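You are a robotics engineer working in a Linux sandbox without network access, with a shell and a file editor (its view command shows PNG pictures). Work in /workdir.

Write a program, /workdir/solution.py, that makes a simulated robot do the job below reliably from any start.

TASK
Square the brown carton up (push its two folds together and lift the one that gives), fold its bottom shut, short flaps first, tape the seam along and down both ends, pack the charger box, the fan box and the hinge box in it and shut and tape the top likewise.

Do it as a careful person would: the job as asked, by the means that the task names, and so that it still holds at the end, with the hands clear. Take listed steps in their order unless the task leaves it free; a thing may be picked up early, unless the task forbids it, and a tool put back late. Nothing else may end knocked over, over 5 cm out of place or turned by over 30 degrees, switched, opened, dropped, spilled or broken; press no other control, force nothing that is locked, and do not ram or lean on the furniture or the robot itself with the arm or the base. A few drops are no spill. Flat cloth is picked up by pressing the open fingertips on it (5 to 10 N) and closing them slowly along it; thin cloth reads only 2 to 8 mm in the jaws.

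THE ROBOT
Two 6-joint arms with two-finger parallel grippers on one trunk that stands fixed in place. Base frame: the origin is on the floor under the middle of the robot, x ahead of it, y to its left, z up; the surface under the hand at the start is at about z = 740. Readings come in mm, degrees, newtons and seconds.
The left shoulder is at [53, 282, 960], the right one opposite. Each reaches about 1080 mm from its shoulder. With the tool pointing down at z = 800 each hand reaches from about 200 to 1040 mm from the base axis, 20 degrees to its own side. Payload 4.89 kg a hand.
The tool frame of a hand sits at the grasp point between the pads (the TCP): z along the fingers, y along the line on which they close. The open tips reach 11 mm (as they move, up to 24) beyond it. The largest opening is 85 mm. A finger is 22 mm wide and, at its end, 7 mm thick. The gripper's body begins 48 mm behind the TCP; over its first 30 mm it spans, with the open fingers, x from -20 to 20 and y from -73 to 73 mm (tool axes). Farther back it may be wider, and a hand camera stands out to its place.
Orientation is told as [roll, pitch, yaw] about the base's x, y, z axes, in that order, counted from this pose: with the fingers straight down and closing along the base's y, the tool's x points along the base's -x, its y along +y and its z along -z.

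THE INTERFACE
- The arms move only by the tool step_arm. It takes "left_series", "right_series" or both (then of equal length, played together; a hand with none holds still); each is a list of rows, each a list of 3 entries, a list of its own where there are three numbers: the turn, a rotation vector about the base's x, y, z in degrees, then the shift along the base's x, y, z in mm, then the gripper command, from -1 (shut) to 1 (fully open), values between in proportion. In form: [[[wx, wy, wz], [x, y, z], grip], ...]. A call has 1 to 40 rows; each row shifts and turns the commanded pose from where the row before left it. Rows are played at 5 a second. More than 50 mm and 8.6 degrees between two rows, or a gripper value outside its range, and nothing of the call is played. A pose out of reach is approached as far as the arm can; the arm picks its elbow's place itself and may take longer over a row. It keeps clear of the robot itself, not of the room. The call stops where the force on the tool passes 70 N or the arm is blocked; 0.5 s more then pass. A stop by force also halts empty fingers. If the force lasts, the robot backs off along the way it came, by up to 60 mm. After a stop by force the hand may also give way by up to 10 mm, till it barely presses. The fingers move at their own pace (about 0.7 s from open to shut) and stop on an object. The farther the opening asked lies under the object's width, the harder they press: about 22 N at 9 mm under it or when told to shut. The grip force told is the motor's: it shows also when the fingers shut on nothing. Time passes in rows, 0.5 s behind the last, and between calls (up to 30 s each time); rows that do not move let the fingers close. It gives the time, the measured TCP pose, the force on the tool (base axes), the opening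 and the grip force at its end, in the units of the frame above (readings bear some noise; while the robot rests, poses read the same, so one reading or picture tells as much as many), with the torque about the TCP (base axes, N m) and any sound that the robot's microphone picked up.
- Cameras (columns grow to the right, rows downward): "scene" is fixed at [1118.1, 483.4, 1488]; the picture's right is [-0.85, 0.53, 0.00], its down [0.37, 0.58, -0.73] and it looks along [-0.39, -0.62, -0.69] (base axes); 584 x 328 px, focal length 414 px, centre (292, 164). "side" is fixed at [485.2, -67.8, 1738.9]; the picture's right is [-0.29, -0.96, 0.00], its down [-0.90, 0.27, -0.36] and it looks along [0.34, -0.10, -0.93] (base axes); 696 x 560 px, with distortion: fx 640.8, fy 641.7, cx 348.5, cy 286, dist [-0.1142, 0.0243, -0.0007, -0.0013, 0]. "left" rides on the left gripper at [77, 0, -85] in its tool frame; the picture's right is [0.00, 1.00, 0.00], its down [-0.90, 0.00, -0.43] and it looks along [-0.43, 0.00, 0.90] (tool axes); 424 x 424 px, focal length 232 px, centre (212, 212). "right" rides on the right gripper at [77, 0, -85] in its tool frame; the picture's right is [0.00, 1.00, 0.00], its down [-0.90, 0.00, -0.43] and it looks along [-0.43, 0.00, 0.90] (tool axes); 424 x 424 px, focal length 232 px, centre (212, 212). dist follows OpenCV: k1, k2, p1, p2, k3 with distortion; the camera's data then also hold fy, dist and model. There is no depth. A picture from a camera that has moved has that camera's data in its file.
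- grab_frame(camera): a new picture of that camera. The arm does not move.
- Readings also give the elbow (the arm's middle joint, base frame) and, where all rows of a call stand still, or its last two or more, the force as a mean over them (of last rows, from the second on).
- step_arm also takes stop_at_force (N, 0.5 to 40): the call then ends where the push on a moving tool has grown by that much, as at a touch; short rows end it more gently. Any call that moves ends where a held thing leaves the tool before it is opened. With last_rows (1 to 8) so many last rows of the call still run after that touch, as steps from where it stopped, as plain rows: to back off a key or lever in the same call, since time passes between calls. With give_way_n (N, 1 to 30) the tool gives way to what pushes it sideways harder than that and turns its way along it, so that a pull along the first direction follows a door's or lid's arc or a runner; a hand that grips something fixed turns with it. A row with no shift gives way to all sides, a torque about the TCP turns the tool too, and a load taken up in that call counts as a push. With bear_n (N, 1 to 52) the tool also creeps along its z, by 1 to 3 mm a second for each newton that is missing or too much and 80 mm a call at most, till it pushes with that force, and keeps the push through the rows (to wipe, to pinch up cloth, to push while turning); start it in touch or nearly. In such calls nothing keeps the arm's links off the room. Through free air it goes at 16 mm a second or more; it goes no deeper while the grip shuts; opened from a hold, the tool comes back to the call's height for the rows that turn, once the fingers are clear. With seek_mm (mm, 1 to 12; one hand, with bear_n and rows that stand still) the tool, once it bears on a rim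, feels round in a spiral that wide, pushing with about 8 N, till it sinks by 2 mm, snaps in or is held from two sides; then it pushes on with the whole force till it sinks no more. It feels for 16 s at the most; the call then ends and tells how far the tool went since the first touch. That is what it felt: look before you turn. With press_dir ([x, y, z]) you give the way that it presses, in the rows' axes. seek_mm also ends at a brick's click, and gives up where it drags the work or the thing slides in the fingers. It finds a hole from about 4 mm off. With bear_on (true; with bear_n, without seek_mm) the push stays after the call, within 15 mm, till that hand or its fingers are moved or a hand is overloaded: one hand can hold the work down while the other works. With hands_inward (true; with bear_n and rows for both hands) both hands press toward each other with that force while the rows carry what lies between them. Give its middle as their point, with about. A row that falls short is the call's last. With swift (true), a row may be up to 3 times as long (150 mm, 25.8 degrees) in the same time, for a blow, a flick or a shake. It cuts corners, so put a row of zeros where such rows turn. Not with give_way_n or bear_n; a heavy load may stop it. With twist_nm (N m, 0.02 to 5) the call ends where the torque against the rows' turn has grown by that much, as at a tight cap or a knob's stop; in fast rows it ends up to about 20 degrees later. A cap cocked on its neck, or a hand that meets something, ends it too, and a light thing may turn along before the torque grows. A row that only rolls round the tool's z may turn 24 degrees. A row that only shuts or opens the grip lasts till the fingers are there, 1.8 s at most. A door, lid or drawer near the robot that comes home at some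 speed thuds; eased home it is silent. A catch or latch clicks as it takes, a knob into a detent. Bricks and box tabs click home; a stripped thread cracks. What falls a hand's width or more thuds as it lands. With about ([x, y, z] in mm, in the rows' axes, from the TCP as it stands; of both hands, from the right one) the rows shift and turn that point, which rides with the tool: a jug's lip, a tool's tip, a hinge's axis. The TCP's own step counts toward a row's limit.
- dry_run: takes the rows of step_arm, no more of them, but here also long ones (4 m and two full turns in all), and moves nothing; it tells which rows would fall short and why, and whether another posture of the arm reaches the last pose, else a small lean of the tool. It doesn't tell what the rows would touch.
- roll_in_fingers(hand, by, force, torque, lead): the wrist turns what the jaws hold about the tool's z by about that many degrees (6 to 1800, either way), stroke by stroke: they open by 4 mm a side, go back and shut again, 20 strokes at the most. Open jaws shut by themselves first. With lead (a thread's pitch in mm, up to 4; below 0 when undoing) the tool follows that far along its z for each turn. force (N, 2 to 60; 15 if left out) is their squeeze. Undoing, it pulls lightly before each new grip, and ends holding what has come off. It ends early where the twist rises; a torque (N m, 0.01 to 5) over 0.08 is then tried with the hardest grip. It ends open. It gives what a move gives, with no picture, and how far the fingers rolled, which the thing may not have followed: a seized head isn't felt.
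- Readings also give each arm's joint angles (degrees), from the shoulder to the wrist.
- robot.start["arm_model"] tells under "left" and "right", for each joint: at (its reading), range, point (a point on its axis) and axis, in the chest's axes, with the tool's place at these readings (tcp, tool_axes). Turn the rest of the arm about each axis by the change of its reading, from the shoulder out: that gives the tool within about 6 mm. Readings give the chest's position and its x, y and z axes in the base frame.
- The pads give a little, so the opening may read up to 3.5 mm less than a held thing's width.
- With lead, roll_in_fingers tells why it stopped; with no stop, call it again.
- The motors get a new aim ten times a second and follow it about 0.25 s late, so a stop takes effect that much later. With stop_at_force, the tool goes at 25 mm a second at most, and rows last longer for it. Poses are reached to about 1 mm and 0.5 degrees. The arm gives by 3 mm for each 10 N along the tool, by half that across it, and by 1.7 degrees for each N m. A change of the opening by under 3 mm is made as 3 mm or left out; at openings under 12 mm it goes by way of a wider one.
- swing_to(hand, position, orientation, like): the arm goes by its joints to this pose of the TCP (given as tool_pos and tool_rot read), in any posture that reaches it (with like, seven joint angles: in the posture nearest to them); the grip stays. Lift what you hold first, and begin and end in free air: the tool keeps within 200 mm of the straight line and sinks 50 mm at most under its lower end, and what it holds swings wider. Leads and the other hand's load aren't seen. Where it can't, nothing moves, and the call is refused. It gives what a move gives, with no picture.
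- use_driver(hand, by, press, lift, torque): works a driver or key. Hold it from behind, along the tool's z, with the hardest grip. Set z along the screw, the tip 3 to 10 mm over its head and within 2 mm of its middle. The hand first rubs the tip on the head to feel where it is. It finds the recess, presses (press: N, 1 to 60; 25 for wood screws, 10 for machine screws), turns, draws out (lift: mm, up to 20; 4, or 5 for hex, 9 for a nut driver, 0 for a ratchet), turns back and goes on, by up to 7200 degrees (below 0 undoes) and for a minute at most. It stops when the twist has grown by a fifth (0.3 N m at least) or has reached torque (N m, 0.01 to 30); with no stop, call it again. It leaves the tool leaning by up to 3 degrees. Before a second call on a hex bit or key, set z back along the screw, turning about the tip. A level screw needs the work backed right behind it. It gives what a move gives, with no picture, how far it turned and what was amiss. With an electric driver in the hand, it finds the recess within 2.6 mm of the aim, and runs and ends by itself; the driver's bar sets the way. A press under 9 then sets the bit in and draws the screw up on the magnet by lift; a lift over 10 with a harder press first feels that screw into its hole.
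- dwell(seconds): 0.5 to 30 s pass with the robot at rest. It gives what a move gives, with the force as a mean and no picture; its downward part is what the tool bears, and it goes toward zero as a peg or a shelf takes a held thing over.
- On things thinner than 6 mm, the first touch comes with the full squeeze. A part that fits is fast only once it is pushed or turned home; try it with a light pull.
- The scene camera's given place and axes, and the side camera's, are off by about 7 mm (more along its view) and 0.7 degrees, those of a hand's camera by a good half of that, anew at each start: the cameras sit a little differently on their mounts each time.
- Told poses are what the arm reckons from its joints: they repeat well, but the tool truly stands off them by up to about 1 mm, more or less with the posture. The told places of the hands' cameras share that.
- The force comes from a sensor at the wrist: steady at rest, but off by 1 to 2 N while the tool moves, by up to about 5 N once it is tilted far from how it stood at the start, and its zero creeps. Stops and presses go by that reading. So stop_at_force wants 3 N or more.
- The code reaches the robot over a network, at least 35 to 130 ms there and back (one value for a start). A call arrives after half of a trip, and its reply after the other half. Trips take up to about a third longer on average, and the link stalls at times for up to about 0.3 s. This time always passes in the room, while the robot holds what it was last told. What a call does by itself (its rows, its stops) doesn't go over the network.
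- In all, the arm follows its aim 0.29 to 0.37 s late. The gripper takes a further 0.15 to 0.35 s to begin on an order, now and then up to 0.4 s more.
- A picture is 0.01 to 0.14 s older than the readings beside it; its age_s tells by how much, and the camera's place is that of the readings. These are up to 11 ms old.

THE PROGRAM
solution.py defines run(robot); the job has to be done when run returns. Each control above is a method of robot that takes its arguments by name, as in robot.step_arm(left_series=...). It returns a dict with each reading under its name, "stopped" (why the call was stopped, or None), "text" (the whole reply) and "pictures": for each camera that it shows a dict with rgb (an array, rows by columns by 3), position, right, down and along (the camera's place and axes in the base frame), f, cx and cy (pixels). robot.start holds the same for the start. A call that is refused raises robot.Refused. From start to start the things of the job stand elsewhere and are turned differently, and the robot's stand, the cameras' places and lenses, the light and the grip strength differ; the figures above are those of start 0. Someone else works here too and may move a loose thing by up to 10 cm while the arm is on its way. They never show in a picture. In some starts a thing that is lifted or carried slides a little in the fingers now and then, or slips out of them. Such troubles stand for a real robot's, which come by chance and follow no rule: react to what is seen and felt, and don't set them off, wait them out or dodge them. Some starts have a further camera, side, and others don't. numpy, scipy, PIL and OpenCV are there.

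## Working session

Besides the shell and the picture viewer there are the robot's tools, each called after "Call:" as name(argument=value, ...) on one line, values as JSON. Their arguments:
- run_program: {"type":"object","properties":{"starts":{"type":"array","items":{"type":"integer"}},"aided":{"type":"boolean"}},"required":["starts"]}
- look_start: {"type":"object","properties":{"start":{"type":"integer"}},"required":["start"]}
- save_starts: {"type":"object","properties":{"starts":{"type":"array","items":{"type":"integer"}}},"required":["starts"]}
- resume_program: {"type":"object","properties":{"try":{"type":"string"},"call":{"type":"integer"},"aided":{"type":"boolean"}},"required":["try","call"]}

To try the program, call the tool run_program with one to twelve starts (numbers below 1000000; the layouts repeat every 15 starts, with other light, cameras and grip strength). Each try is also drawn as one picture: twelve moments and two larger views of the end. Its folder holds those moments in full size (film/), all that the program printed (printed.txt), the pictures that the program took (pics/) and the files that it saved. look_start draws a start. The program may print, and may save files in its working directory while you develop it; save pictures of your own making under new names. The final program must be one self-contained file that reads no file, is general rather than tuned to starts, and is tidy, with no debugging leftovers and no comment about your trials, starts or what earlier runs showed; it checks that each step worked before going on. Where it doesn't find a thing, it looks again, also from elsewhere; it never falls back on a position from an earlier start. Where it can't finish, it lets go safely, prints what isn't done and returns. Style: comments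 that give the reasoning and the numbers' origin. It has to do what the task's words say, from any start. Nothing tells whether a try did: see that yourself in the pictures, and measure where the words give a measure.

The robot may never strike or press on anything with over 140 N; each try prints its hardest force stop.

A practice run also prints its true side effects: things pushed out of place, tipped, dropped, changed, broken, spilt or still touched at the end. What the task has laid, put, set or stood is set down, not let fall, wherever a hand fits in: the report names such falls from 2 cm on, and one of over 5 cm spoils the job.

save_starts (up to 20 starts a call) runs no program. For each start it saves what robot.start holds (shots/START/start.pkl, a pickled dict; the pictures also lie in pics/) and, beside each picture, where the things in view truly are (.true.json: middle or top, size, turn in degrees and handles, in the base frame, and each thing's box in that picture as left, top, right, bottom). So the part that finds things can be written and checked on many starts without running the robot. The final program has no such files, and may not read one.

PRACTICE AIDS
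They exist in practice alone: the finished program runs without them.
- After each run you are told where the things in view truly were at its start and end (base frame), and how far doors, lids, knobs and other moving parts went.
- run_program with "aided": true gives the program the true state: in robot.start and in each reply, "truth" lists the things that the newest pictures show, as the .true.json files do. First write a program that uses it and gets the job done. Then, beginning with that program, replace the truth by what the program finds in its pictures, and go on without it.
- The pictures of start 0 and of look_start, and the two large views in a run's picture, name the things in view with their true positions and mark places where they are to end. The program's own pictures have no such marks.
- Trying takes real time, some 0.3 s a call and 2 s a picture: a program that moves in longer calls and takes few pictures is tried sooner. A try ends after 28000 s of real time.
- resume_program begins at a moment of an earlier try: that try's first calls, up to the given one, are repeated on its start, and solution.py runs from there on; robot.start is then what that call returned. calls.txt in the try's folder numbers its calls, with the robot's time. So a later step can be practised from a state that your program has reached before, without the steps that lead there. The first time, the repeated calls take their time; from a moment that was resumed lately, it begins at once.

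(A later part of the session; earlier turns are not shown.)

```bash
cd /workdir && cat runs/048_start1/log.txt | cut -c1-220 | tail -70
```

```text
   #269 fit_carton S10 (728,-313,-80.0) skew0.0 q0.90 true [ 725.5 -310.   792. ] yaw -81.0 k91.1
   #269 fit_carton L10 (703,-315,-80.4) skew0.0 q0.85 true [ 725.5 -310.   792. ] yaw -81.0 k91.1
   #269 fit_carton S01 (729,-315,-80.1) skew0.0 q0.90 true [ 725.5 -310.   792. ] yaw -81.0 k91.1
   #269 fit_carton L01 (776,-302,-80.4) skew0.0 q0.85 true [ 725.5 -310.   792. ] yaw -81.0 k91.1
!! turning the carton over: the carton does not go over #269 tip_to<turn_over<g
  <trouble> #271 t645 c[801.0, -296.0, 792.0] yaw-81.0 tilt90 kbf=90 ktf=1 kw=91 fbf=90 ftf=0 ltf=1 lw=89 rbf=93 rtf=1 rw=89 
Trouble in turning the carton over: the carton does not go over.
   #275 fit_carton S01 (729,-315,-80.1) skew0.0 q0.90 true [ 725.5 -310.   792. ] yaw -81.0 k91.1
   #275 fit_carton L01 (776,-303,-80.4) skew0.0 q0.84 true [ 725.5 -310.   792. ] yaw -81.0 k91.1
   #275 fit_carton S10 (729,-314,-80.3) skew0.0 q0.89 true [ 725.5 -310.   792. ] yaw -81.0 k91.1
   #275 fit_carton L10 (703,-315,-80.6) skew0.0 q0.83 true [ 725.5 -310.   792. ] yaw -81.0 k91.1
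   #288 fit_carton L01 (727,-314,-80.0) skew0.0 q0.95 true [ 651.  -323.5  818.5] yaw -80.0 k91.1
   #288 fit_carton S10 (685,-327,-79.9) skew0.0 q0.81 true [ 651.  -323.5  818.5] yaw -80.0 k91.1
   #288 fit_carton L10 (654,-327,-80.0) skew0.0 q0.95 true [ 651.  -323.5  818.5] yaw -80.0 k91.1
   #288 fit_carton S01 (685,-329,-79.9) skew0.0 q0.81 true [ 651.  -323.5  818.5] yaw -80.0 k91.1
   #291 fit_carton L01 (727,-310,-79.8) skew0.0 q0.94 true [ 651.  -323.5  818.5] yaw -80.0 k91.1
   #291 fit_carton S10 (679,-316,-80.5) skew0.0 q0.90 true [ 651.  -323.5  818.5] yaw -80.0 k91.1
   #291 fit_carton L10 (654,-323,-79.9) skew0.0 q0.95 true [ 651.  -323.5  818.5] yaw -80.0 k91.1
   #291 fit_carton S01 (679,-316,-80.4) skew0.0 q0.91 true [ 651.  -323.5  818.5] yaw -80.0 k91.1
   #310 fit_carton S01 (728,-311,-80.0) skew0.0 q0.94 true [ 726.  -310.5  866. ] yaw -80.0 k91.1
   #310 fit_carton L01 (776,-301,-80.2) skew0.0 q0.70 true [ 726.  -310.5  866. ] yaw -80.0 k91.1
   #310 fit_carton S10 (728,-311,-79.9) skew0.0 q0.93 true [ 726.  -310.5  866. ] yaw -80.0 k91.1
   #310 fit_carton L10 (703,-313,-80.1) skew0.0 q0.69 true [ 726.  -310.5  866. ] yaw -80.0 k91.1
   #323 fit_carton L01 (727,-311,-79.5) skew0.0 q0.94 true [ 725.  -310.   818.5] yaw -80.0 k91.1
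   #323 fit_carton S10 (685,-326,-79.4) skew0.0 q0.81 true [ 725.  -310.   818.5] yaw -80.0 k91.1
   #323 fit_carton L10 (654,-325,-79.7) skew0.0 q0.94 true [ 725.  -310.   818.5] yaw -80.0 k91.1
   #323 fit_carton S01 (685,-327,-79.5) skew0.0 q0.81 true [ 725.  -310.   818.5] yaw -80.0 k91.1
   #336 fit_carton S10 (728,-313,-80.3) skew0.0 q0.89 true [ 725.5 -310.   792. ] yaw -80.0 k91.1
   #336 fit_carton L10 (703,-314,-80.3) skew0.0 q0.84 true [ 725.5 -310.   792. ] yaw -80.0 k91.1
   #336 fit_carton S01 (729,-314,-80.0) skew0.0 q0.90 true [ 725.5 -310.   792. ] yaw -80.0 k91.1
   #336 fit_carton L01 (776,-302,-80.5) skew0.0 q0.84 true [ 725.5 -310.   792. ] yaw -80.0 k91.1
   #349 fit_carton L01 (727,-314,-79.7) skew0.0 q0.95 true [ 651.  -324.   818.5] yaw -80.0 k91.1
   #349 fit_carton S10 (684,-328,-79.9) skew0.0 q0.81 true [ 651.  -324.   818.5] yaw -80.0 k91.1
   #349 fit_carton L10 (654,-327,-79.8) skew0.0 q0.95 true [ 651.  -324.   818.5] yaw -80.0 k91.1
   #349 fit_carton S01 (685,-330,-79.9) skew0.0 q0.82 true [ 651.  -324.   818.5] yaw -80.0 k91.1
   #352 fit_carton L01 (727,-310,-79.6) skew0.0 q0.94 true [ 651.  -324.   818.5] yaw -80.0 k91.1
   #352 fit_carton S10 (678,-316,-80.0) skew0.0 q0.89 true [ 651.  -324.   818.5] yaw -80.0 k91.1
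   #352 fit_carton L10 (654,-324,-79.4) skew0.0 q0.95 true [ 651.  -324.   818.5] yaw -80.0 k91.1
   #352 fit_carton S01 (679,-316,-80.2) skew0.0 q0.90 true [ 651.  -324.   818.5] yaw -80.0 k91.1
!! turning the carton over: the carton does not go over #352 tip_to<turn_over<g
  <trouble> #354 t841 c[651.0, -323.0, 742.0] yaw-80.0 tilt0 kbf=90 ktf=1 kw=91 fbf=90 lbf=91 ltf=2 lw=89 rtf=1 rw=89 
Trouble in turning the carton over: the carton does not go over.
   #358 fit_carton L10 (654,-327,-79.3) skew0.0 q0.95 true [ 651.  -324.   818.5] yaw -80.0 k91.1
   #358 fit_carton S01 (682,-329,-79.1) skew0.0 q0.89 true [ 651.  -324.   818.5] yaw -80.0 k91.1
   #358 fit_carton L01 (726,-314,-79.8) skew0.0 q0.94 true [ 651.  -324.   818.5] yaw -80.0 k91.1
   #358 fit_carton S10 (681,-328,-79.2) skew0.0 q0.89 true [ 651.  -324.   818.5] yaw -80.0 k91.1
   #377 fit_carton S01 (728,-311,-79.6) skew0.0 q0.94 true [ 726.  -310.5  866. ] yaw -80.0 k91.0
   #377 fit_carton L01 (775,-300,-79.7) skew0.0 q0.70 true [ 726.  -310.5  866. ] yaw -80.0 k91.0
   #377 fit_carton S10 (728,-311,-79.6) skew0.0 q0.93 true [ 726.  -310.5  866. ] yaw -80.0 k91.0
   #377 fit_carton L10 (703,-314,-79.7) skew0.0 q0.70 true [ 726.  -310.5  866. ] yaw -80.0 k91.0
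   #390 fit_carton L01 (727,-311,-79.7) skew0.0 q0.94 true [ 725.  -310.   818.5] yaw -80.0 k91.0
   #390 fit_carton S10 (685,-325,-79.6) skew0.0 q0.81 true [ 725.  -310.   818.5] yaw -80.0 k91.0
   #390 fit_carton L10 (654,-324,-79.7) skew0.0 q0.94 true [ 725.  -310.   818.5] yaw -80.0 k91.0
   #390 fit_carton S01 (685,-326,-79.7) skew0.0 q0.81 true [ 725.  -310.   818.5] yaw -80.0 k91.0
   #393 fit_carton L01 (728,-307,-80.2) skew0.0 q0.94 true front [725.0, -309.0, 895.0] -80.0
   #393 fit_carton S10 (679,-311,-80.9) skew0.0 q0.88 true front [725.0, -309.0, 895.0] -80.0
   #393 fit_carton L10 (655,-318,-80.4) skew0.0 q0.93 true front [725.0, -309.0, 895.0] -80.0
   #393 fit_carton S01 (679,-312,-80.8) skew0.0 q0.89 true front [725.0, -309.0, 895.0] -80.0
   #396 fit_carton L01 (727,-310,-79.7) skew0.0 q0.95 true front [725.0, -309.0, 895.0] -80.0
   #396 fit_carton S10 (688,-323,-79.5) skew0.0 q0.72 true front [725.0, -309.0, 895.0] -80.0
   #396 fit_carton L10 (654,-324,-79.6) skew0.0 q0.95 true front [725.0, -309.0, 895.0] -80.0
   #396 fit_carton S01 (688,-325,-79.6) skew0.0 q0.72 true front [725.0, -309.0, 895.0] -80.0
   #399 fit_carton L01 (728,-311,-78.8) skew0.0 q0.94 true [ 725.  -310.   818.5] yaw -80.0 k91.0
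   #399 fit_carton S10 (682,-326,-78.8) skew0.0 q0.88 true [ 725.  -310.   818.5] yaw -80.0 k91.0
   #399 fit_carton L10 (655,-325,-79.1) skew0.0 q0.93 true [ 725.  -310.   818.5] yaw -80.0 k91.0
   #399 fit_carton S01 (683,-327,-79.0) skew0.0 q0.89 true [ 725.  -310.   818.5] yaw -80.0 k91.0
!! turning the carton over: the carton is not as it should be #399 see_carton<tip_to<turn_over
  <trouble> #401 t940 c[725.0, -309.0, 895.0] yaw-80.0 tilt180 kbf=90 ktf=1 kw=91 fbf=90 ftf=0 lbf=91 ltf=1 lw=89 rtf=1 rw=89 
Trouble in turning the carton over: the carton is not as it should be.
FAILED turning the carton over
```

```bash
cd /workdir && cat src/a_base.py src/b_kin.py src/c_arms.py
```

```text
"""Square up the flat carton, close and tape its bottom, pack the three boxes, close and tape its top.

Units are mm, degrees and newtons, in the robot's base frame.  Things are found with the two hand
cameras by fitting their outlines; heights and the last millimetres come from the wrist's force.
"""
import contextlib
import copy
import functools
import itertools
import re
from typing import NamedTuple

import cv2
import numpy as np
from scipy.optimize import minimize
from scipy.spatial.transform import Rotation

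X, Y, Z = np.eye(3)
HANDS = ('left', 'right')
TABLE = 740.0                       # height of the bench, from the task


class Trouble(Exception):
    """A step has not worked."""


# ---------------------------------------------------------------- geometry

def vec(*values):
    return np.array(values, float)


def unit(v):
    return v / np.linalg.norm(v)


def cos_sin(degrees):
    return np.cos(np.radians(degrees)), np.sin(np.radians(degrees))


def heading(yaw):
    """The level direction at this yaw."""
    return vec(*cos_sin(yaw), 0)


def yaw_of(direction):
    return np.degrees(np.arctan2(direction[1], direction[0]))


def wrap(degrees, period=360):
    return (degrees + period / 2) % period - period / 2


def turn(axis, degrees):
    return Rotation.from_rotvec(unit(axis) * np.radians(degrees)).as_matrix()


def turn_between(R0, R1):
    """The rotation vector, in degrees, that takes R0 to R1."""
    return np.degrees(Rotation.from_matrix(R1 @ R0.T).as_rotvec())


def tilted(direction, toward, degrees):
    """A direction leant by so many degrees toward another one, square to it."""
    c, s = cos_sin(degrees)
    return direction * c + toward * s


def tool_axes(fingers, camera_side):
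    """Tool axes with z along `fingers` and x, where the camera stands out, toward `camera_side`."""
    z = unit(fingers)
    x = unit(camera_side - z * (camera_side @ z))
    return np.column_stack([x, np.cross(z, x), z])


def cuboid(low, high):
    return np.array([(x, y, z) for x in (low[0], high[0]) for y in (low[1], high[1]) for z in (low[2], high[2])], float)


class Pose(NamedTuple):
    """A place and three axes (the columns of R)."""
    p: np.ndarray
    R: np.ndarray

    @staticmethod
    def level(x, y, yaw, z=TABLE):
        return Pose(vec(x, y, z), turn(Z, yaw))

    @staticmethod
    def placing(local, point, R):
        """The pose with axes R whose own point `local` lies at `point`."""
        return Pose(point - R @ local, R)

    def __add__(self, shift):
        return Pose(self.p + shift, self.R)

    def __sub__(self, shift):
        return Pose(self.p - shift, self.R)

    def __matmul__(self, inner):
        return Pose(self.at(inner.p), self.R @ inner.R)

    def at(self, local):
        return self.p + np.asarray(local, float) @ self.R.T

    def local(self, point):
        return (point - self.p) @ self.R

    def inverse(self):
        return Pose(-self.p @ self.R, self.R.T)

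    @property
    def yaw(self):
        return yaw_of(self.R[:, 0])


def best_near(score, start, steps):
    """The arguments near `start` at which `score` is highest; `steps` gives their scales."""
    best, steps = np.array(start, float), np.array(steps, float)
    for scale in (1.0, 0.3):                # the second round gets out of a collapsed simplex
        simplex = np.vstack([np.zeros(len(best)), np.eye(len(best)) * scale])
        found = minimize(lambda k: -score(best + k * steps), simplex[0], method='Nelder-Mead',
                         options=dict(initial_simplex=simplex, xatol=0.02, fatol=np.inf, maxfev=400))
        best = best + found.x * steps
    return best


# ---------------------------------------------------------------- the arms' reach

# Lengths and joint ranges are those of robot.start["arm_model"], for the right arm; the left one is its mirror image.
SHOULDER = vec(60, -420, 960)
UPPER_ARM, FOREARM, WRIST_ASIDE, WRIST_LINK, HAND_LENGTH = 425.0, 392.0, 134.0, 100.0, 242.0
JOINT_LOW, JOINT_HIGH = vec(-170, -95, 2, -66, -170, -175), vec(170, 112, 164, 273, 170, 175)


def as_right(hand, pose):
    mirror = np.diag([1.0, 1.0 if hand == 'right' else -1.0, 1.0])
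    return Pose(mirror @ pose.p, mirror @ pose.R @ mirror)


def tool_turn(hand, joints):
    """The tool's axes at these joint angles."""
    swing, lift, elbow, bend, tilt, roll = joints
    ahead, aside = heading(swing), heading(swing + 90)
    link = tilted(Z, ahead, lift + elbow - bend + 90)
    z = tilted(aside, np.cross(aside, link), tilt)
    return as_right(hand, Pose(np.zeros(3), tool_axes(z, tilted(-link, np.cross(link, z), roll)))).R


def joints_for(hand, pose):
    """The joint angles for a tool pose, with the elbow up as at the start, or None where it is out of reach."""
    p, R = as_right(hand, pose)
    z = R[:, 2]
    wrist = p - HAND_LENGTH * z - SHOULDER
    radius = np.hypot(*wrist[:2])
    if radius <= WRIST_ASIDE:
        return None
    swing = yaw_of(wrist) - np.degrees(np.arcsin(WRIST_ASIDE / radius))
    ahead, aside = heading(swing), heading(swing + 90)
    link = unit(np.cross(z, aside))
    out, up = (wrist - WRIST_LINK * link) @ ahead, (wrist - WRIST_LINK * link)[2]
    cosine = (out ** 2 + up ** 2 - UPPER_ARM ** 2 - FOREARM ** 2) / (2 * UPPER_ARM * FOREARM)
    if abs(cosine) > 1:
        return None
    elbow = np.degrees(np.arccos(cosine))
    lift = yaw_of((up, out)) - yaw_of(vec(UPPER_ARM, 0) + FOREARM * vec(*cos_sin(elbow)))
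    bend = wrap(lift + elbow + 90 - yaw_of((link[2], link @ ahead)) - 104) + 104
    joints = vec(swing, lift, elbow, bend, yaw_of((z @ aside, z @ np.cross(aside, link))),
                 yaw_of((-R[:, 0] @ link, R[:, 0] @ np.cross(link, z))))
    return joints if np.all((joints >= JOINT_LOW) & (joints <= JOINT_HIGH)) else None


def reaches(hand, *poses):
    """Whether the arm gets to all these poses with its elbow still bent and some roll to spare."""
    found = [joints_for(hand, pose) for pose in poses]
    return all(joints is not None and joints[2] > 14 and abs(joints[5]) < 170 for joints in found)


def forearm_end(pose):
    """Where the right forearm ends: it is the part of that arm that stands out farthest to the right."""
    swing, lift, elbow = joints_for('right', pose)[:3]
    return SHOULDER + UPPER_ARM * tilted(Z, heading(swing), lift) + FOREARM * tilted(Z, heading(swing), lift + elbow)


# ---------------------------------------------------------------- moving

OPEN, SHUT = 85.0, 0.0


def tip_length(gap):
    """How far the fingertips stand beyond the TCP: they swing forward as they close."""
    return float(np.interp(gap, (0, 20, 40, 60, 75, 85), (23.8, 23.6, 22.3, 19.0, 15.0, 11.0)))


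class Arms:
    """Turns wanted poses into the rows of step_arm, which count from the pose last commanded."""

    def __init__(self, robot):
        self.robot, self.reading = robot, robot.start
        self.gap = dict.fromkeys(HANDS, OPEN)
        self.aim = {hand: self.pose(hand) for hand in HANDS}
        self.holding = False        # whether the right hand has something in its fingers
        self.heard = ''

    def pose(self, hand):
        axes = Rotation.from_euler('xyz', self.reading[hand + '_tool_rot'], degrees=True).as_matrix()
        return Pose(vec(*self.reading[hand + '_tool_pos']), axes @ np.diag([-1.0, 1.0, -1.0]))

    def force(self, hand):
        return vec(*self.reading[hand + '_ft_force'])

    def opening(self, hand):
        return self.reading[hand + '_finger_gap']

    def note(self, reading):
        self.reading = reading
        self.heard += ''.join(line for line in reading['text'].splitlines() if line.startswith('heard'))

    def settle(self, *free_hands):
        """Lets the arms come to rest, and counts the next moves of hands that touch nothing from where they are."""
        self.note(self.robot.dwell(seconds=0.5))
        for hand in free_hands:
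            self.aim[hand] = self.pose(hand)

    def course(self, paths, step, swing):
        """One pose a row for each hand, on straight legs that the hands pass together."""
        course = {hand: [self.aim[hand]] for hand in paths}
        for poses in zip(*paths.values()):
            legs = {hand: (course[hand][-1], turn_between(course[hand][-1].R, pose.R), pose.p) for hand, pose in zip(paths, poses)}
            count = max(int(np.ceil(max(np.linalg.norm(spin) / swing, np.linalg.norm(end - start.p) / step, 0.01)))
                        for start, spin, end in legs.values())
            for hand, (start, spin, end) in legs.items():
                course[hand] += [Pose(start.p + (end - start.p) * share, Rotation.from_rotvec(np.radians(spin * share)).as_matrix() @ start.R)
                                 for share in np.arange(1, count + 1) / count]
        return course

    def move(self, step=48.0, swing=8.4, still=0, touch=None, left=None, right=None, **options):
        """Moves the hands together through their poses (one, or a list each), `step` mm and `swing` degrees a row.

        With `touch` the move ends where the force grows by so much; the result tells whether it did.
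        """
        course = self.course({hand: [path] if isinstance(path, Pose) else list(path)
                              for hand, path in zip(HANDS, (left, right)) if path is not None}, step, swing)
        rows = {}
        for hand, poses in course.items():
            grip = float(np.clip(self.gap[hand] / OPEN * 2 - 1, -1, 1))
            rows[hand] = [[turn_between(a.R, b.R).tolist(), (b.p - a.p).tolist(), grip] for a, b in zip(poses, poses[1:])]
            rows[hand] += [[[0, 0, 0], [0, 0, 0], grip]] * still
        stops = {'stop_at_force': touch} if touch else {}
        for first in range(0, max(map(len, rows.values())), 40):
            self.note(self.robot.step_arm(**{hand + '_series': rows[hand][first:first + 40] for hand in rows}, **stops, **options))
            stopped, text = self.reading['stopped'], self.reading['text']
            if not stopped and 'bear_n' not in options and any(float(mm) > 12 for mm in re.findall(r'short by ([\d.]+) mm', text)):
                stopped = 'a pose is out of reach'
            if not stopped:
                continue
            self.aim = {hand: self.pose(hand) for hand in HANDS}     # a stop relaxes both hands
            if touch and 'as was asked' in stopped:
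                return True
            if 'left the tool' not in stopped:
                raise Trouble(stopped)
            if self.holding and 'right hand' in stopped:
                self.holding = False
                raise Trouble('the thing has slipped out of the fingers')
            # Fingers that card has pressed apart count as holding it; after such a stop the move goes on.
            row = first + int(re.search(r'row (\d+)', stopped)[1])
            return self.move(step, swing, still, touch, **{hand: poses[min(row, len(poses) - 1):] for hand, poses in course.items()}, **options)
        for hand, poses in course.items():
            strayed = 'bear_n' in options or f'{hand} hand out of reach' in self.reading['text']
            self.aim[hand] = self.pose(hand) if strayed else poses[-1]
        return False

    def approach(self, touch=12, **paths):
        """A move through what should be free air close to things: it ends at a touch."""
        if self.move(touch=touch, **paths):
            raise Trouble('something is in the way')

    def shift(self, left=None, right=None, **options):
        """Moves the hands straight by these vectors."""
        return self.move(**{hand: self.aim[hand] + by for hand, by in zip(HANDS, (left, right)) if by is not None}, **options)

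    def travel(self, left=None, right=None, **options):
        """Takes the hands straight to far poses, turning them the way round that the joints allow."""
        goals = {hand: goal for hand, goal in zip(HANDS, (left, right)) if goal is not None}
        ends = {}
        for hand, goal in goals.items():
            ends[hand] = np.delete(self.reading[hand + '_joint angles'], 2), joints_for(hand, goal)
            if ends[hand][1] is None:
                raise Trouble(f'a pose is out of the {hand} hand\'s reach')
        count = int(max(max(np.abs(end - start).max() / 7, np.linalg.norm(goals[hand].p - self.aim[hand].p) / 45)
                        for hand, (start, end) in ends.items())) + 1
        return self.move(**{hand: [Pose(p, tool_turn(hand, joints)) for p, joints in
                                   zip(np.linspace(self.aim[hand].p, goals[hand].p, count + 1)[1:],
                                       np.linspace(start, end, count + 1)[1:])]
                            for hand, (start, end) in ends.items()}, **options)

    def grip(self, gap):
        """Sets the right hand's opening and waits for the fingers."""
        self.gap['right'], self.holding = gap, False
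        self.shift(right=np.zeros(3), still=3)
        self.holding = gap < self.opening('right') - 4
```

```bash
cd /workdir && cat src/d_view.py src/e_things.py
```

```text
# ---------------------------------------------------------------- pictures

CAMERA_AT = vec(77, 0, -85)         # in the tool frame, from the task
CAMERA_AXES = tool_axes(vec(-0.43, 0, 0.9027), X)

# Colours as (log red/green, log blue/green) against the grey of the bench, and the spread of hue allowed.
COLOURS = {'brown': ((0.25, -0.32), 20), 'red': ((0.90, -0.08), 22),
           'yellow': ((0.15, -1.10), 13), 'blue': ((-0.50, 0.46), 22)}


def watching(target, distance, slant, yaw=0.0):
    """The tool pose from which the camera sees `target` from `distance`, `slant` degrees off the vertical.

    The camera aims 17 degrees past it, since the fingers fill the lower part of the picture.
    """
    ahead = heading(yaw)
    axes = tool_axes(tilted(-Z, ahead, slant + 17), -ahead) @ CAMERA_AXES.T
    return Pose.placing(CAMERA_AT, target - distance * tilted(-Z, ahead, slant), axes)


def tool_of(picture):
    """The pose of the tool that carries the camera."""
    axes = np.column_stack([-vec(*picture['down']), picture['right'], picture['along']]) @ CAMERA_AXES.T
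    return Pose.placing(CAMERA_AT, vec(*picture['position']), axes)


class View:
    """A hand camera's picture, with the camera's true place and its colour cast taken out."""
    FINE = 3                                # outlines are drawn at a third of a pixel

    def __init__(self, picture, shift=np.zeros(3), cast=None):
        self.axes = np.column_stack([picture[k] for k in ('right', 'down', 'along')]).astype(float)
        self.tool = tool_of(picture)
        self.eye = self.tool.at(CAMERA_AT + shift)
        self.focal, self.centre = picture['f'], vec(picture['cx'], picture['cy']) - 0.5
        log = np.log(cv2.GaussianBlur(picture['rgb'].astype(np.float32), (0, 0), 0.6) + 4)
        chroma = log[..., [0, 2]] - log[..., [1]]
        self.bright = log[..., 1]
        plain = (self.bright > np.log(60)) & (np.linalg.norm(chroma - (0 if cast is None else cast), axis=2) < 0.25)
        self.cast = np.median(chroma[plain], axis=0) if cast is None else cast
        self.chroma = chroma - self.cast
        self.grey = np.median(self.bright[plain]) if plain.mean() > 0.05 else np.median(self.bright)
        # The grippers are black: wide patches under 45 % of the bench's brightness hide what is behind.
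        dark = (log.max(axis=2) < self.grey - 0.8) & (np.linalg.norm(self.chroma, axis=2) < 0.22)
        self.hidden = cv2.dilate(cv2.morphologyEx(dark.astype(np.uint8), cv2.MORPH_OPEN, np.ones((7, 7))),
                                 np.ones((5, 5))) > 0

    def pixels(self, points, shift=0):
        local = (points - self.eye - shift) @ self.axes
        return self.centre + self.focal * local[..., :2] / np.maximum(local[..., 2:], 1)

    def without(self, part):
        """This view, leaving out of account what a convex part, given by its corners, covers."""
        view, mask = copy.copy(self), self.hidden.astype(np.uint8)
        cv2.fillConvexPoly(mask, cv2.convexHull(np.round(self.pixels(part)).astype(np.int32)), 1)
        view.hidden = mask > 0
        return view

    def sample(self, image, pixels, outside=0.0):
        u, v = np.moveaxis(np.atleast_3d(pixels.astype(np.float32).T).T, -1, 0)
        return cv2.remap(image, u, v, cv2.INTER_LINEAR, borderValue=float(outside))

    def likenesses(self, colour):
        """Maps that are +1 where the picture has this colour, -1 where not, and 0 where nothing is seen.

        White card is 15 to 50 % brighter than the bench, as the light falls, so it gets a map for each of
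        several levels.  A closing takes the print off the small boxes.
        """
        def unprinted(image):
            return cv2.morphologyEx(image, cv2.MORPH_CLOSE, np.ones((11, 11)))

        if colour == 'white':
            over = np.where(np.linalg.norm(self.chroma, axis=2) < 0.15, self.bright - self.grey, -0.3)
            maps = [(unprinted(over.astype(np.float32)) - level) / 0.05 for level in np.arange(0, 0.5, 0.08)]
        else:
            chroma, spread = COLOURS[colour]
            share = self.chroma @ np.float32(chroma) / np.dot(chroma, chroma)
            hue = np.degrees(np.arctan2(self.chroma[..., 1], self.chroma[..., 0]))
            share[np.abs(wrap(hue - yaw_of(chroma))) > spread] = 0
            maps = [4 * (unprinted(share) if colour in ('yellow', 'blue') else share) - 2]
        return [np.where(self.hidden, 0, likeness.clip(-1, 1)).astype(np.float32) for likeness in maps]

    def from_above(self, image, low, high, z, step, outside=0.0):
        """The image as a map of the level z: rows run along x and columns along y from `low`."""
        x, y = np.meshgrid(np.arange(low[0], high[0], step), np.arange(low[1], high[1], step), indexing='ij')
        return self.sample(image, self.pixels(np.dstack([x, y, np.full_like(x, z, float)])), outside)

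    def outline(self, parts, corner, shape):
        """The silhouette of convex parts, each given by its corners, in a window of fine pixels."""
        mask = np.zeros(shape, np.uint8)
        for part in parts:
            fine = (self.pixels(part) - corner + 0.5) * self.FINE - 0.5
            cv2.fillConvexPoly(mask, cv2.convexHull(np.round(fine.clip(-2e4, 2e4) * 16).astype(np.int32)), 1, shift=4)
        return mask

    def fit(self, likeness, model, start, steps, in_sight=0.3):
        """Moves model(arguments), a list of convex parts, till it covers the colour best.

        Gives the arguments and how well they agree with the picture: the colour's mean likeness inside
        the silhouette less that in a rim round it, halved, so 1 at best.  It is less where under the share
        `in_sight` of the silhouette is seen.
        """
        def covered(arguments):
            mask = self.outline(model(arguments), low, window.shape)
            return cv2.mean(window, mask)[0] * cv2.countNonZero(mask)

        best, size = np.array(start, float), likeness.shape[::-1]
        for _ in range(4):                  # a round sees only 40 pixels beyond the outline it starts from
            before = self.pixels(np.vstack(model(best)))
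            low = np.clip(before.min(axis=0) - 40, 0, size).astype(int)
            high = np.clip(before.max(axis=0) + 40, 0, size).astype(int)
            if np.any(high - low < 8):
                return best, 0.0
            window = cv2.resize(likeness[low[1]:high[1], low[0]:high[0]], None, fx=self.FINE, fy=self.FINE)
            best = best_near(covered, best, steps)
            if np.abs(self.pixels(np.vstack(model(best))) - before).max() < 20:
                break
        inside = self.outline(model(best), low, window.shape)
        rim = cv2.dilate(inside, np.ones((9 * self.FINE,) * 2)) - cv2.dilate(inside, np.ones((3 * self.FINE,) * 2))
        seen = (window != 0).astype(np.uint8)
        agreement = (cv2.mean(window, inside & seen)[0] - cv2.mean(window, rim & seen)[0]) / 2
        return best, agreement * min(1, cv2.mean(seen, inside)[0] / in_sight)


def camera_shift(pictures):
    """How far a camera truly sits from its told place, in tool axes, from pictures of its own open pads.

    A pad's dark face is 21 by 37 mm, lies 42.6 off the middle and ends 11 beyond the TCP; its grey back is
    5 thick.  At 11 cm a pixel is half a millimetre, so these edges give the place to about a millimetre.
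    """
    view = View(pictures[0])
    tool = view.tool
    points, to_light = [], []
    for side in (vec(1, 1, 1), vec(1, -1, 1)):
        for start, end, lighter in (((10.5, 43.6, 11), (10.5, 48.6, 11), Z), ((8, 42.6, 11), (-8, 42.6, 11), Z - Y),
                                    ((-10.5, 42.6, 6), (-10.5, 42.6, -22), -Y), ((10.5, 44.3, 8), (10.5, 44.3, -22), Y),
                                    ((10.5, 44.6, -26.3), (10.5, 48.6, -26.3), Z)):
            a, b, beside = view.pixels(tool.at(np.array([start, end, start + lighter]) * side))
            normal = unit(vec(b[1] - a[1], a[0] - b[0]))
            points += list(tool.at(np.linspace(start, end, 12) * side))
            to_light += [normal * np.sign(normal @ (beside - a))] * 12
    points, to_light = np.array(points), np.array(to_light)
    bright = np.mean([View(picture).bright for picture in pictures], axis=0)    # the pads stay, the room blurs

    def contrast(shift, *reaches):
        pixels = view.pixels(points, tool.R @ shift)
        return sum(np.tanh(2 * (view.sample(bright, pixels + k * to_light) - view.sample(bright, pixels - k * to_light))).mean()
                   for k in reaches)

    grid = [CAMERA_AXES @ vec(x, y, z) for x in range(-12, 13, 2) for y in range(-12, 13, 2) for z in range(-27, 28, 3)]
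    shift = best_near(lambda s: contrast(s, 1, 2.5), max(grid, key=lambda s: contrast(s, 3)), (1, 1, 2))
    return best_near(lambda s: contrast(s, 0.8), shift, (0.3, 0.3, 0.5)) - vec(0.6, 0, 0.6)   # blur widens the pads


# ---------------------------------------------------------------- the things

class Shape(NamedTuple):
    """What is seen of a thing: convex parts of one colour, in its own frame, which stands on the bench."""
    colour: str
    parts: list
    top: float                      # the height of its main outline
    period: int = 360               # it looks the same after this turn


def disc(x, y, z, radius):
    return np.array([vec(x, y, z) + radius * heading(angle) for angle in range(0, 360, 15)])


# The carton, as measured.  Its frame has x along the long walls and y across them.
BOARD = 3.3
LONG, WIDE = 220.0, 150.0           # inside
HALF_LONG, HALF_WIDE = LONG / 2 + BOARD, WIDE / 2 + BOARD
SHORT_HINGE, LONG_HINGE = 47.0, 51.0        # from the walls' middle to the creases of the flaps
FLAP = 76.0
RIM = LONG_HINGE + BOARD / 2        # from the walls' middle to a shut face
ON_FLAPS = LONG_HINGE + FLAP        # height of the middle when it stands on its open flaps
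FLOOR = 2 * BOARD + 0.7             # from the bench to the top of the bottom's short flaps

# Flat, it is two layers, each a long and a short wall with their flaps; the origin is the left fold.
FLAT = Shape('brown', [cuboid((0, -ON_FLAPS, 0), (LONG, ON_FLAPS, 3.3)),
                       cuboid((LONG, -123, 3), (LONG + WIDE, 123, 6)),
                       cuboid((0, -123, 4), (WIDE, 123, 8)),
                       cuboid((WIDE, -ON_FLAPS, 9), (LONG + WIDE, ON_FLAPS, 12.6))], 8)

# The boxes, in the order of packing: the biggest lies lowest.  Only the top of the white one is
# brighter than the bench.
BOX_SIZE = {'charger box': vec(100, 55, 36), 'fan box': vec(80, 56, 24), 'hinge box': vec(85, 42, 26)}
BOX_COLOUR = {'charger box': 'white', 'fan box': 'blue', 'hinge box': 'yellow'}


def box_shape(name, size):
    foot = size[2] if BOX_COLOUR[name] == 'white' else 0
    return Shape(BOX_COLOUR[name], [cuboid((-size[0] / 2, -size[1] / 2, foot), size * (0.5, 0.5, 1))], size[2], 180)


# The tape gun lies on its side.  Its frame has the origin in the middle of the handle, x toward the
# roller and z along the roller's axle.  The handle and the hub of the roll are red.
GUN_MIDDLE = 29.0                   # height of the handle's middle over the bench
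ROLLER, ROLLER_RADIUS = vec(235.4, -33.7, 0), 11.0
HANDLE = np.vstack([cuboid((-56, -11, -11), (64, 11, 11)), cuboid((-53, -5, -18), (61, 5, 18))])
HUB = disc(129.2, 27.5, 24.5, 36.4)
GUN = Shape('red', [HANDLE + GUN_MIDDLE * Z, HUB + GUN_MIDDLE * Z], 48)


def fit_on_bench(view, shape, guess, likenesses=None):
    """The level pose near `guess` at which the shape is seen, and how well it agrees (1 at best)."""
    size = np.ptp(np.vstack(shape.parts), axis=0).max()

    def model(k):
        pose = Pose.level(*k, guess.p[2])
        return [pose.at(part) for part in shape.parts]

    fits = [view.fit(likeness, model, (*guess.p[:2], guess.yaw), (6, 6, 700 / size), 0.7)
            for likeness in likenesses or view.likenesses(shape.colour)]
    found, agreement = max(fits, key=lambda fit: fit[1])
    return Pose.level(*found, guess.p[2]), agreement


def search_bench(view, shape, low=(540, -800), high=(1120, 300), yaws=None):
    """Looks for a low thing anywhere between two corners, by laying its plan over a map of its colour."""
    step = 4.0
    plan = np.vstack(shape.parts)[:, :2]
    middle = vec(*(plan.min(axis=0) + plan.max(axis=0)) / 2, 0)
    reach = int(np.linalg.norm(plan - middle[:2], axis=1).max() / step) + 5
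    likenesses = view.likenesses(shape.colour)
    charts = [view.from_above(likeness, low, high, TABLE + shape.top, step) for likeness in likenesses]
    found = []
    for yaw in range(0, shape.period, 10) if yaws is None else yaws:
        inside = np.zeros((2 * reach + 1,) * 2, np.uint8)
        for part in shape.parts:
            cells = ((part - middle) @ turn(Z, yaw).T)[:, 1::-1] / step + reach
            cv2.fillConvexPoly(inside, cv2.convexHull(np.round(cells * 16).astype(np.int32)), 1, shift=4)
        rim = cv2.dilate(inside, np.ones((7, 7))) - inside
        for likeness, chart in zip(likenesses, charts):
            score = cv2.filter2D(chart, -1, inside / inside.sum() - rim / rim.sum(), borderType=cv2.BORDER_CONSTANT)
            place = low + step * vec(*np.unravel_index(score.argmax(), score.shape))
            found.append((score.max(), Pose.placing(middle, vec(*place, TABLE), turn(Z, yaw)), likeness))
    found.sort(key=lambda item: -item[0])
    return max((fit_on_bench(view, shape, pose, [likeness]) for _, pose, likeness in found[:5]), key=lambda fit: fit[1])


def step_along_x(view, low, high):
    """The x, between two corners, at which the bench's level turns lighter across the whole strip."""
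    plain = np.where(view.hidden | (np.linalg.norm(view.chroma, axis=2) > 0.15), np.nan, view.bright)
    chart = view.from_above(plain.astype(np.float32), low, high, TABLE, 2.0, np.nan)
    rise = np.nan_to_num(chart[4:] - chart[:-4]).clip(-0.2, 0.2).mean(axis=1)
    return low[0] + 2.0 * (rise.argmax() + 2)


class Stance(NamedTuple):
    """How the opened carton rests: standing or lying, and which of its two ends (lower or nearer first) are shut."""
    standing: bool
    shut: tuple
    ajar: bool = False              # the long flaps of the shut top have sprung half way back

    def reach(self, end):
        return RIM if self.shut[end] else ON_FLAPS

    @property
    def depth(self):
        """From the middle of the walls down to the bench."""
        return self.reach(0) if self.standing else HALF_WIDE

    @property
    def height(self):
        """From the middle of the walls up to the top."""
        return self.reach(1) if self.standing else HALF_WIDE

    def with_top(self, shut, ajar=False):
        return Stance(True, (self.shut[0], shut), ajar)

    def tipped(self):
        """After a quarter turn that takes its upper side away from the robot."""
        return Stance(not self.standing, self.shut if self.standing else self.shut[::-1])

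    def parts(self, skew=0.0):
        """Four walls with their open flaps and the shut ends, with the end walls `skew` degrees out of square."""
        def span(short):
            return [RIM if shut else ON_FLAPS - 4 * short for shut in self.shut]

        parts = [cuboid((-HALF_LONG, side * WIDE / 2, -span(0)[0]), (HALF_LONG, side * HALF_WIDE, span(0)[1])) for side in (-1, 1)]
        parts += [cuboid((side * LONG / 2, -HALF_WIDE, -span(1)[0]), (side * HALF_LONG, HALF_WIDE, span(1)[1])) for side in (-1, 1)]
        parts += [cuboid((-HALF_LONG, -HALF_WIDE, z), (HALF_LONG, HALF_WIDE, z)) for z, shut in zip((-RIM, RIM), self.shut) if shut]
        parts += [np.array([vec(x, side * HALF_WIDE, RIM) + tilted(Z, -side * Y, 50) * radius for x in (-HALF_LONG, HALF_LONG) for radius in (0, FLAP)])
                  for side in (-1, 1) if self.ajar]
        c, s = cos_sin(skew)
        axes = (np.eye(3) if self.standing else turn(X, -90)) @ np.column_stack([X, vec(-s, c, 0), Z])
        return [part @ axes.T + self.depth * (1 if self.standing else c) * Z for part in parts]


TUBE = Stance(False, (False, False))        # as it lies when it has just been opened
PACKING = Stance(True, (True, False))


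def fit_carton(view, stance, guess, skew=0.0):
    """The carton's level pose, its skew and the agreement.  Only a tube with both ends open can be skew."""
    count = 3 if any(stance.shut) else 4

    def model(k):
        pose = Pose.level(*k[:3])
        return [pose.at(part) for part in stance.parts(*k[3:])]

    found, agreement = view.fit(view.likenesses('brown')[0], model, (*guess.p[:2], guess.yaw, skew)[:count], (8, 8, 4, 4)[:count])
    return Pose.level(*found[:3]), sum(found[3:]), agreement


def outline_points(pose, low, high):
    """Points at most a centimetre apart round a rectangle on the bench."""
    corners = [vec(low[0], low[1], 0), vec(high[0], low[1], 0), vec(high[0], high[1], 0), vec(low[0], high[1], 0)]
    return pose.at(np.vstack([np.linspace(a, b, int(np.linalg.norm(b - a) / 10) + 2) for a, b in zip(corners, np.roll(corners, 1, 0))]))


def clearance(points, pose, low, high):
    """How far the nearest point lies outside a rectangle on the bench; below 0 it lies that far inside."""
    local = pose.local(points)[:, :2]
    beyond = np.maximum(low - local, local - high)
    return (np.linalg.norm(beyond.clip(0), axis=1) + beyond.max(axis=1).clip(None, 0)).min()
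```

```bash
cd /workdir && cat src/f_poses.py src/g_bench.py src/i_turn.py
```

```text
# ---------------------------------------------------------------- poses at the carton
# Each takes `middle`, the middle of the carton's walls with x along it (pointing to the robot's right) and y across
# it (away from the robot).

CLASP_GAP = 60.0


def clasping(hand, middle, pitch, half):
    """Two spread fingertips on an end wall, `half` from the middle, pitched about the carton's length.

    At pitch 0 they point down, below 0 away from the robot.  Leaning in by 25 degrees keeps the body of
    the gripper off the flaps.
    """
    inward = X if hand == 'left' else -X
    axes = tool_axes(tilted(tilted(-Z, -Y, pitch), inward, 25), -inward)
    return middle @ Pose.placing(vec(-11, 0, tip_length(CLASP_GAP)), -inward * half, axes)


def folding(middle, hinge, axes, angle, radius, gap=SHUT):
    """A fingertip on the outer face of the flap at `hinge`, bent in by `angle`, at `radius` from its crease.

    Of an open hand it is the finger on the flap's side.
    """
    outward = np.sign(hinge[0]) * X if abs(hinge[0]) > LONG / 2 else np.sign(hinge[1]) * Y
    face = tilted(outward, Z, angle)
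    aside, thick = (np.sign(axes[:, 1] @ outward) * (gap / 2 + 3.5), 3.5) if gap else (0, 7)
    stand_off = BOARD / 2 + 11 * abs(axes[:, 0] @ face) + thick * abs(axes[:, 1] @ face)
    tip = hinge + tilted(Z, -outward, angle) * radius + face * stand_off
    return middle @ Pose.placing(vec(0, aside, tip_length(gap)), tip, axes)


def short_flap(hand, middle, angle, radius):
    """The left hand, shut, leans well out; the right one is open, so that it comes to rest on both short flaps."""
    if hand == 'left':
        return folding(middle, vec(-HALF_LONG + BOARD / 2, -20, SHORT_HINGE), tool_axes(tilted(-Z, X, 38), -X), angle, radius)
    return folding(middle, vec(HALF_LONG - BOARD / 2, -32, SHORT_HINGE), tool_axes(-Z, -Y), angle, radius, OPEN)


def tucking(hand, middle, angle):
    """A shut hand on its short flap.  Half way it leans out, off the other hand; deep in it stands upright, off the crease."""
    outward = -X if hand == 'left' else X
    axes = tool_axes(tilted(-Z, -outward, np.interp(angle, (0, 70, 110, 150), (0, 18, 18, 4))), outward)
    return folding(middle, outward * (HALF_LONG - BOARD / 2) + SHORT_HINGE * Z, axes, angle, np.interp(angle, (0, 90), (60, 52)))


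def long_flap(hand, middle, angle, radius):
    """The left hand takes the far flap and the right one the near flap, each leaning away from the other."""
    if hand == 'left':
        away = unit(Y - X)
        return folding(middle, vec(0, HALF_WIDE - BOARD / 2, LONG_HINGE), tool_axes(tilted(-Z, -away, 45), away), angle, radius)
    return folding(middle, vec(0, -HALF_WIDE + BOARD / 2, LONG_HINGE), tool_axes(tilted(-Z, Y, 20), -Y), angle, radius)


HOLD_GAP = 66.0


def holding_down(middle):
    """The left hand with a finger on each long flap, leaning out of the gun's way.  Farther left, the roller's push would tip the carton."""
    return middle @ Pose.placing(vec(11, 0, tip_length(HOLD_GAP)), vec(-20, 0, RIM), tool_axes(tilted(-Z, X, 30), -X))


def gun_in_hand(slant=47.0, ahead=35.0, up=3.0):
    """The gun's frame in the tool's: its length is `slant` off the fingers, which hold it at (ahead, 0, up)."""
    length = tilted(Z, X, slant)
    return Pose.placing(vec(ahead, 0, up), np.zeros(3), np.column_stack([length, -Y, np.cross(length, -Y)]))


def on_handle(gun, first_yaw):
    """The right hand on the gun that lies on the bench.

    The room's wall can be as near as y = -790.  Where the forearm would come near that, or the wrist's roll to its
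    end, the hand is turned off the handle and the jaws bring the gun round, by at most 20 degrees from `first_yaw`.
    """
    poses = [Pose(gun.at((35, 0, GUN_MIDDLE + 3)), turn(Z, gun.yaw + off) @ gun_in_hand().R.T)
             for off in (0, -5, 5, -10, 10, -15, 15, -20, 20) if abs(gun.yaw + off - first_yaw) < max(21, abs(gun.yaw - first_yaw) + 1)]
    poses = [pose for pose in poses if reaches('right', pose, backed_off(pose))]
    if not poses:
        raise Trouble('the tape gun is out of reach')
    return max(poses, key=lambda pose: min(-720, forearm_end(pose)[1]))


def backed_off(pose):
    return pose + (50 * Z - 70 * pose.R[:, 2])


def rolling(middle, held, point, rise):
    """The roller's middle at a point by the seam, with the handle `rise` degrees up from the left."""
    length, side = -tilted(-X, Z, rise), tilted(Z, X, rise)
    gun = Pose.placing(ROLLER, point, np.column_stack([length, side, np.cross(length, side)]))
    return middle @ gun @ held.inverse()


def on_box(foot, size, side=1):
    """The upright right hand across a box, with the tips 9 mm over its foot and the camera toward `side` of its length."""
    return foot @ Pose(vec(0, 0, 9 + tip_length(size[1])), tool_axes(-Z, side * X))


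def dragging(point):
    """The left hand's shut tips on a far point.  Leaning away from the shoulder gains 150 mm of reach.

    The camera is on top, but 15 degrees aside: right on top the wrist's roll is at its end.
    """
    away = unit((point - SHOULDER * (1, -1, 1)) * (1, 1, 0))
    axes = tool_axes(tilted(-Z, away, 45), Z) @ turn(Z, 15)
    return Pose.placing(vec(-11, -7 * np.sign(axes[2, 1]), tip_length(SHUT)), point, axes)


# ---------------------------------------------------------------- the job

HIGH = 1045.0                       # at this height the fingertips clear the carton on its flaps, 994 high
PARKED = {'left': Pose(vec(600, 130, HIGH), tool_axes(-Z, -X)), 'right': Pose(vec(600, -500, HIGH), tool_axes(-Z, -X))}
SURE = {'brown': 0.8, 'red': 0.68, 'white': 0.8, 'blue': 0.6, 'yellow': 0.6}     # least agreement of a true find
TRIES = 3


class Bench:
    """What the robot knows of the bench and how it finds out."""

    def __init__(self, robot):
        self.robot, self.arms = robot, Arms(robot)
        self.lens = {}              # hand: (shift, colour cast) of its camera
        self.boxes = {}             # name: pose, of the boxes that lie on the bench
        self.carton = self.gun = self.gun_yaw = self.last_view = None
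        self.stance = None          # None while the carton is flat
        self.filled = FLOOR         # how high over the bench the next box comes to lie
        self.put_down = None        # how to put down what the right hand holds
        self.attempt = 0            # how often the step at hand has failed
        self.row = None             # y of the row in which the boxes lie at first
        self.edge = self.back = None    # x of the bench's front edge and of the leaflet that stands behind the work

    def picture(self, hand):
        return self.robot.grab_frame(camera=hand)['pictures'][hand]

    def look(self, hand, pose=None, **other):
        """A picture from the hand as it stands, or from `pose` while the other hand goes where `other` says."""
        if pose is not None:
            self.arms.travel(**{hand: pose}, **other)
        self.arms.settle(*([hand, *other] if pose is not None else []))
        self.last_view = View(self.picture(hand), *self.lens[hand])
        return self.last_view

    def rise(self, *hands):
        """Takes the hands straight up to the height at which they can travel."""
        low = {hand: Z * (HIGH - self.arms.aim[hand].p[2]) for hand in hands if self.arms.aim[hand].p[2] < HIGH - 5}
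        if low:
            self.arms.shift(**low)

    def find(self, name, shape, hand, poses, view=None, **limits):
        """Searches the view at hand and then those from one pose after the other."""
        for pose in ([None] if view else []) + [pose for pose in poses if reaches(hand, pose)]:
            found, agreement = search_bench(view if pose is None else self.look(hand, pose), shape, **limits)
            if agreement > SURE[shape.colour]:
                return found
        raise Trouble(f'the {name} is not to be seen')

    def close_in(self, name, shape, pose, hover):
        """Takes the right hand to hover(pose) and looks, again and again till the thing is where it was expected."""
        for _ in range(TRIES + 1):
            view = self.look('right', hover(pose))
            expected, pose = pose, self.find(name, shape, 'right', self.overviews(pose.p[1]), view)
            if np.linalg.norm(pose.p - expected.p) < 12 and abs(wrap(pose.yaw - expected.yaw, shape.period)) < 8:
                return Pose.level(*pose.p[:2], expected.yaw + wrap(pose.yaw - expected.yaw, shape.period))
        raise Trouble(f'the {name} does not keep its place')

    def overviews(self, y):
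        return [watching(vec(x, y + aside, TABLE), 520, 19) for x, aside in ((765, 0), (765, 110), (765, -90), (860, 0), (680, 0))]

    def find_flat(self, view=None):
        self.carton = self.find('flat carton', FLAT, 'right', self.overviews(-340), view, yaws=range(-140, -39, 10))

    def find_box(self, name, view=None):
        self.boxes[name] = self.find(name, box_shape(name, BOX_SIZE[name]), 'left', self.overviews(20), view)

    def survey(self):
        """Calibrates both hand cameras and finds all the things from above."""
        poses = {'left': self.overviews(20)[0], 'right': self.overviews(-430)[0]}
        self.arms.settle(*HANDS)
        self.arms.travel(**poses)
        self.arms.settle(*HANDS)
        views = {}
        for hand in HANDS:
            picture = self.picture(hand)
            self.lens[hand] = camera_shift([picture, self.robot.start['pictures'][hand]]), View(picture).cast
            views[hand] = View(picture, *self.lens[hand])
        self.edge = step_along_x(views['right'], (545, -600), (720, -150))
        self.back = step_along_x(views['right'], (self.edge + 320, -450), (self.edge + 480, -150))
        self.find_flat(views['right'])
        self.gun = self.find('tape gun', GUN, 'right', self.overviews(-560), views['right'])
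        self.gun_yaw = self.gun.yaw
        for name in BOX_SIZE:
            self.find_box(name, views['left'])
        self.row = np.mean([box.p[1] for box in self.boxes.values()])

    def obstacles(self):
        """Points round everything on the bench that the carton must not be put on."""
        points = [outline_points(pose, -BOX_SIZE[name][:2] / 2, BOX_SIZE[name][:2] / 2) for name, pose in self.boxes.items()]
        points += [outline_points(self.gun, (-56, -11), (250, 11)), outline_points(self.gun, (85, -30), (175, 80))]
        return np.vstack(points + [np.linspace((self.back, -500, TABLE), (self.back, -60, TABLE), 45)])

    def middle(self):
        return self.carton + self.stance.depth * Z

    def carton_in(self, view, stance, skew=0.0):
        if stance == PACKING:       # the boxes in it are not brown
            view = view.without(self.carton.at(cuboid((-64, -34, 0), (64, 34, min(self.filled + 36, 2 * RIM)))))
        return fit_carton(view, stance, self.carton, skew)

    def see_carton(self, *stances, held=False, skew=0.0):
        """Looks at the carton from above and takes the stance that agrees best; gives the skew.

        The left hand gets out of the way unless it holds the flaps.
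        """
        self.rise(*HANDS[held:])
        for distance, slant, yaw in ((340, 14, 0), (400, 24, 20), (400, 5, 0), (340, 14, 0)):
            top = vec(*self.carton.p[:2].clip((650, -400), (850, -120)), TABLE + stances[0].depth + stances[0].height - 40)
            view = self.look('right', watching(top, distance, slant, yaw + 35 * held), **({} if held else {'left': PARKED['left']}))
            fits = [(*self.carton_in(view, stance, skew), stance) for stance in stances]
            pose, found_skew, agreement, stance = max(fits, key=lambda fit: fit[2])
            moved = np.linalg.norm(pose.p - self.carton.p)
            if agreement > 0.6:
                self.carton = Pose.level(*pose.p[:2], wrap(pose.yaw + 60, 180) - 60)
            if agreement > SURE['brown'] and moved < 70:
                self.stance = stance
                return found_skew
        raise Trouble('the carton is not as it should be')


class Turning(Squaring):
    """Tips and carries the carton between both hands, which press on its end walls."""

    def clasp_move(self, course, **options):
        """Moves both hands through (middle, pitch, half) triples."""
        return self.arms.move(**{hand: [clasping(hand, *point) for point in course] for hand in HANDS}, **options)

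    @staticmethod
    def hover(carton):
        """Over both ends, at the height for travel; at this pitch the right arm reaches that."""
        return carton + (HIGH - TABLE - 25) * Z, -28, 165

    def come_to_clasp(self, pitch):
        middle = self.middle()
        self.arms.gap = dict.fromkeys(HANDS, CLASP_GAP)
        self.arms.travel(**{hand: clasping(hand, *self.hover(self.carton)) for hand in HANDS})
        if self.clasp_move([(middle + 70 * Z, (pitch - 28) / 2, 160), (middle + 15 * Z, pitch, 140), (middle, pitch, 128)], touch=14):
            raise Trouble('something is in the way beside the carton')

    def clasp(self, pitch):
        """Closes in till the walls are pressed with 7 to 12 N, some ten times the empty carton's weight."""
        middle, arms = self.middle(), self.arms
        self.clasp_move([(middle, pitch, 126)])
        arms.settle(*HANDS)
        before = arms.force('right') - arms.force('left')
        for half in HALF_LONG - vec(3.5, 5, 6.5, 8):
            self.clasp_move([(middle, pitch, half)], step=6, still=2)
            if (arms.force('right') - arms.force('left') - before) @ middle.R[:, 0] / 2 > 7:
                return half
        raise Trouble('the carton is not between the hands')

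    def set_down(self, goal, pitch, half):
        """Lowers the carton from 8 mm up till it touches, and loosens the hands."""
        self.carton = goal
        self.clasp_move([(self.middle() - 6 * Z, pitch, half)], step=2, touch=5)
        height = np.mean([self.arms.aim[hand].p[2] - clasping(hand, self.middle(), pitch, half).p[2] for hand in HANDS])
        self.clasp_move([(self.middle() + height * Z, pitch, 126)], step=6)

    def tip(self):
        """A quarter turn, the upper side away from the robot.  The arms allow pitches from -60 to 30."""
        half, start, goal, tipped = self.clasp(-60), self.carton, self.turning_spot(), self.stance.tipped()
        course = []
        for share in np.linspace(0, 1, 16):
            c, s = cos_sin(90 * share)
            height = TABLE + self.stance.depth * c + tipped.depth * s + 8       # its lowest edge stays 8 mm up
            course.append((Pose.level(*(start.p + (goal.p - start.p) * share)[:2],
                                      start.yaw + (goal.yaw - start.yaw) * share, height), 90 * share - 60, half))
        self.clasp_move(course, step=20, swing=6.5)
        self.stance = tipped
        self.set_down(goal, 30, half)

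    def carry(self, goal, lift):
        half, depth = self.clasp(-20), self.stance.depth
        course = [(Pose.level(*place), -20, half) for place in
                  np.linspace((*self.carton.p[:2], self.carton.yaw, TABLE + depth + lift), (*goal.p[:2], goal.yaw, TABLE + depth + lift), 8)]
        self.clasp_move(course + [(goal + (depth + 8) * Z, -20, half)], step=20, swing=6)
        self.set_down(goal, -20, half)

    def leave_clasp(self):
        self.clasp_move([(self.middle() + 20 * Z, -20, 150), self.hover(self.carton)])

    def working_spot(self):
        """Where the flaps are folded and taped.  The seam runs aslant, so that the gun gets down both ends."""
        points, near = self.obstacles(), max(715, self.edge + 115)
        spots = [Pose.level(x, y, yaw) for x in np.arange(near, 786, 10) for y in range(-220, -281, -10) for yaw in (-38, -42, -46)]
        spots = [spot for spot in spots if reaches('left', *(tucking('left', spot + self.stance.depth * Z, angle) for angle in (0, 100, 160)))
                 and joints_for('right', clasping('right', *self.hover(spot))) is not None]
        return max(spots, key=lambda spot: 6 * min(20, clearance(points, spot, (-HALF_LONG, -HALF_WIDE), (HALF_LONG, HALF_WIDE)))
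                   - 0.5 * (spot.p[0] - near) - 0.5 * abs(spot.p[1] + 230) - abs(spot.yaw + 42))

    def tip_to(self, stance):
        """Tips the carton at the turning spot, and looks after each quarter turn, till it rests as wanted."""
        def stances():
            return dict.fromkeys(itertools.accumulate(range(3), lambda last, _: last.tipped(), initial=self.stance))

        if self.attempt:
            self.see_carton(*stances())
        for _ in range(2 + TRIES):
            if self.stance == stance:
                return
            spot = self.turning_spot()
            if np.linalg.norm(self.carton.p - spot.p) > 60 or abs(self.carton.yaw - spot.yaw) > 15:
                self.come_to_clasp(-20)
                self.carry(spot, 45)
            else:
                self.come_to_clasp(-60)
            self.tip()
            self.leave_clasp()
            self.see_carton(*stances())
        raise Trouble('the carton does not go over')

    def bring_to_work(self, lift):
        spot = self.working_spot()
        self.come_to_clasp(-20)
        self.carry(spot, lift)
        self.leave_clasp()
        self.see_carton(self.stance)
        if np.linalg.norm(self.carton.p - spot.p) > 25 or abs(self.carton.yaw - spot.yaw) > 8:
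            raise Trouble('the carton has not come along')

    def stand_bottom_up(self):
        self.tip_to(TUBE.tipped())
        self.bring_to_work(45)

    def turn_over(self):
        self.tip_to(PACKING)
```

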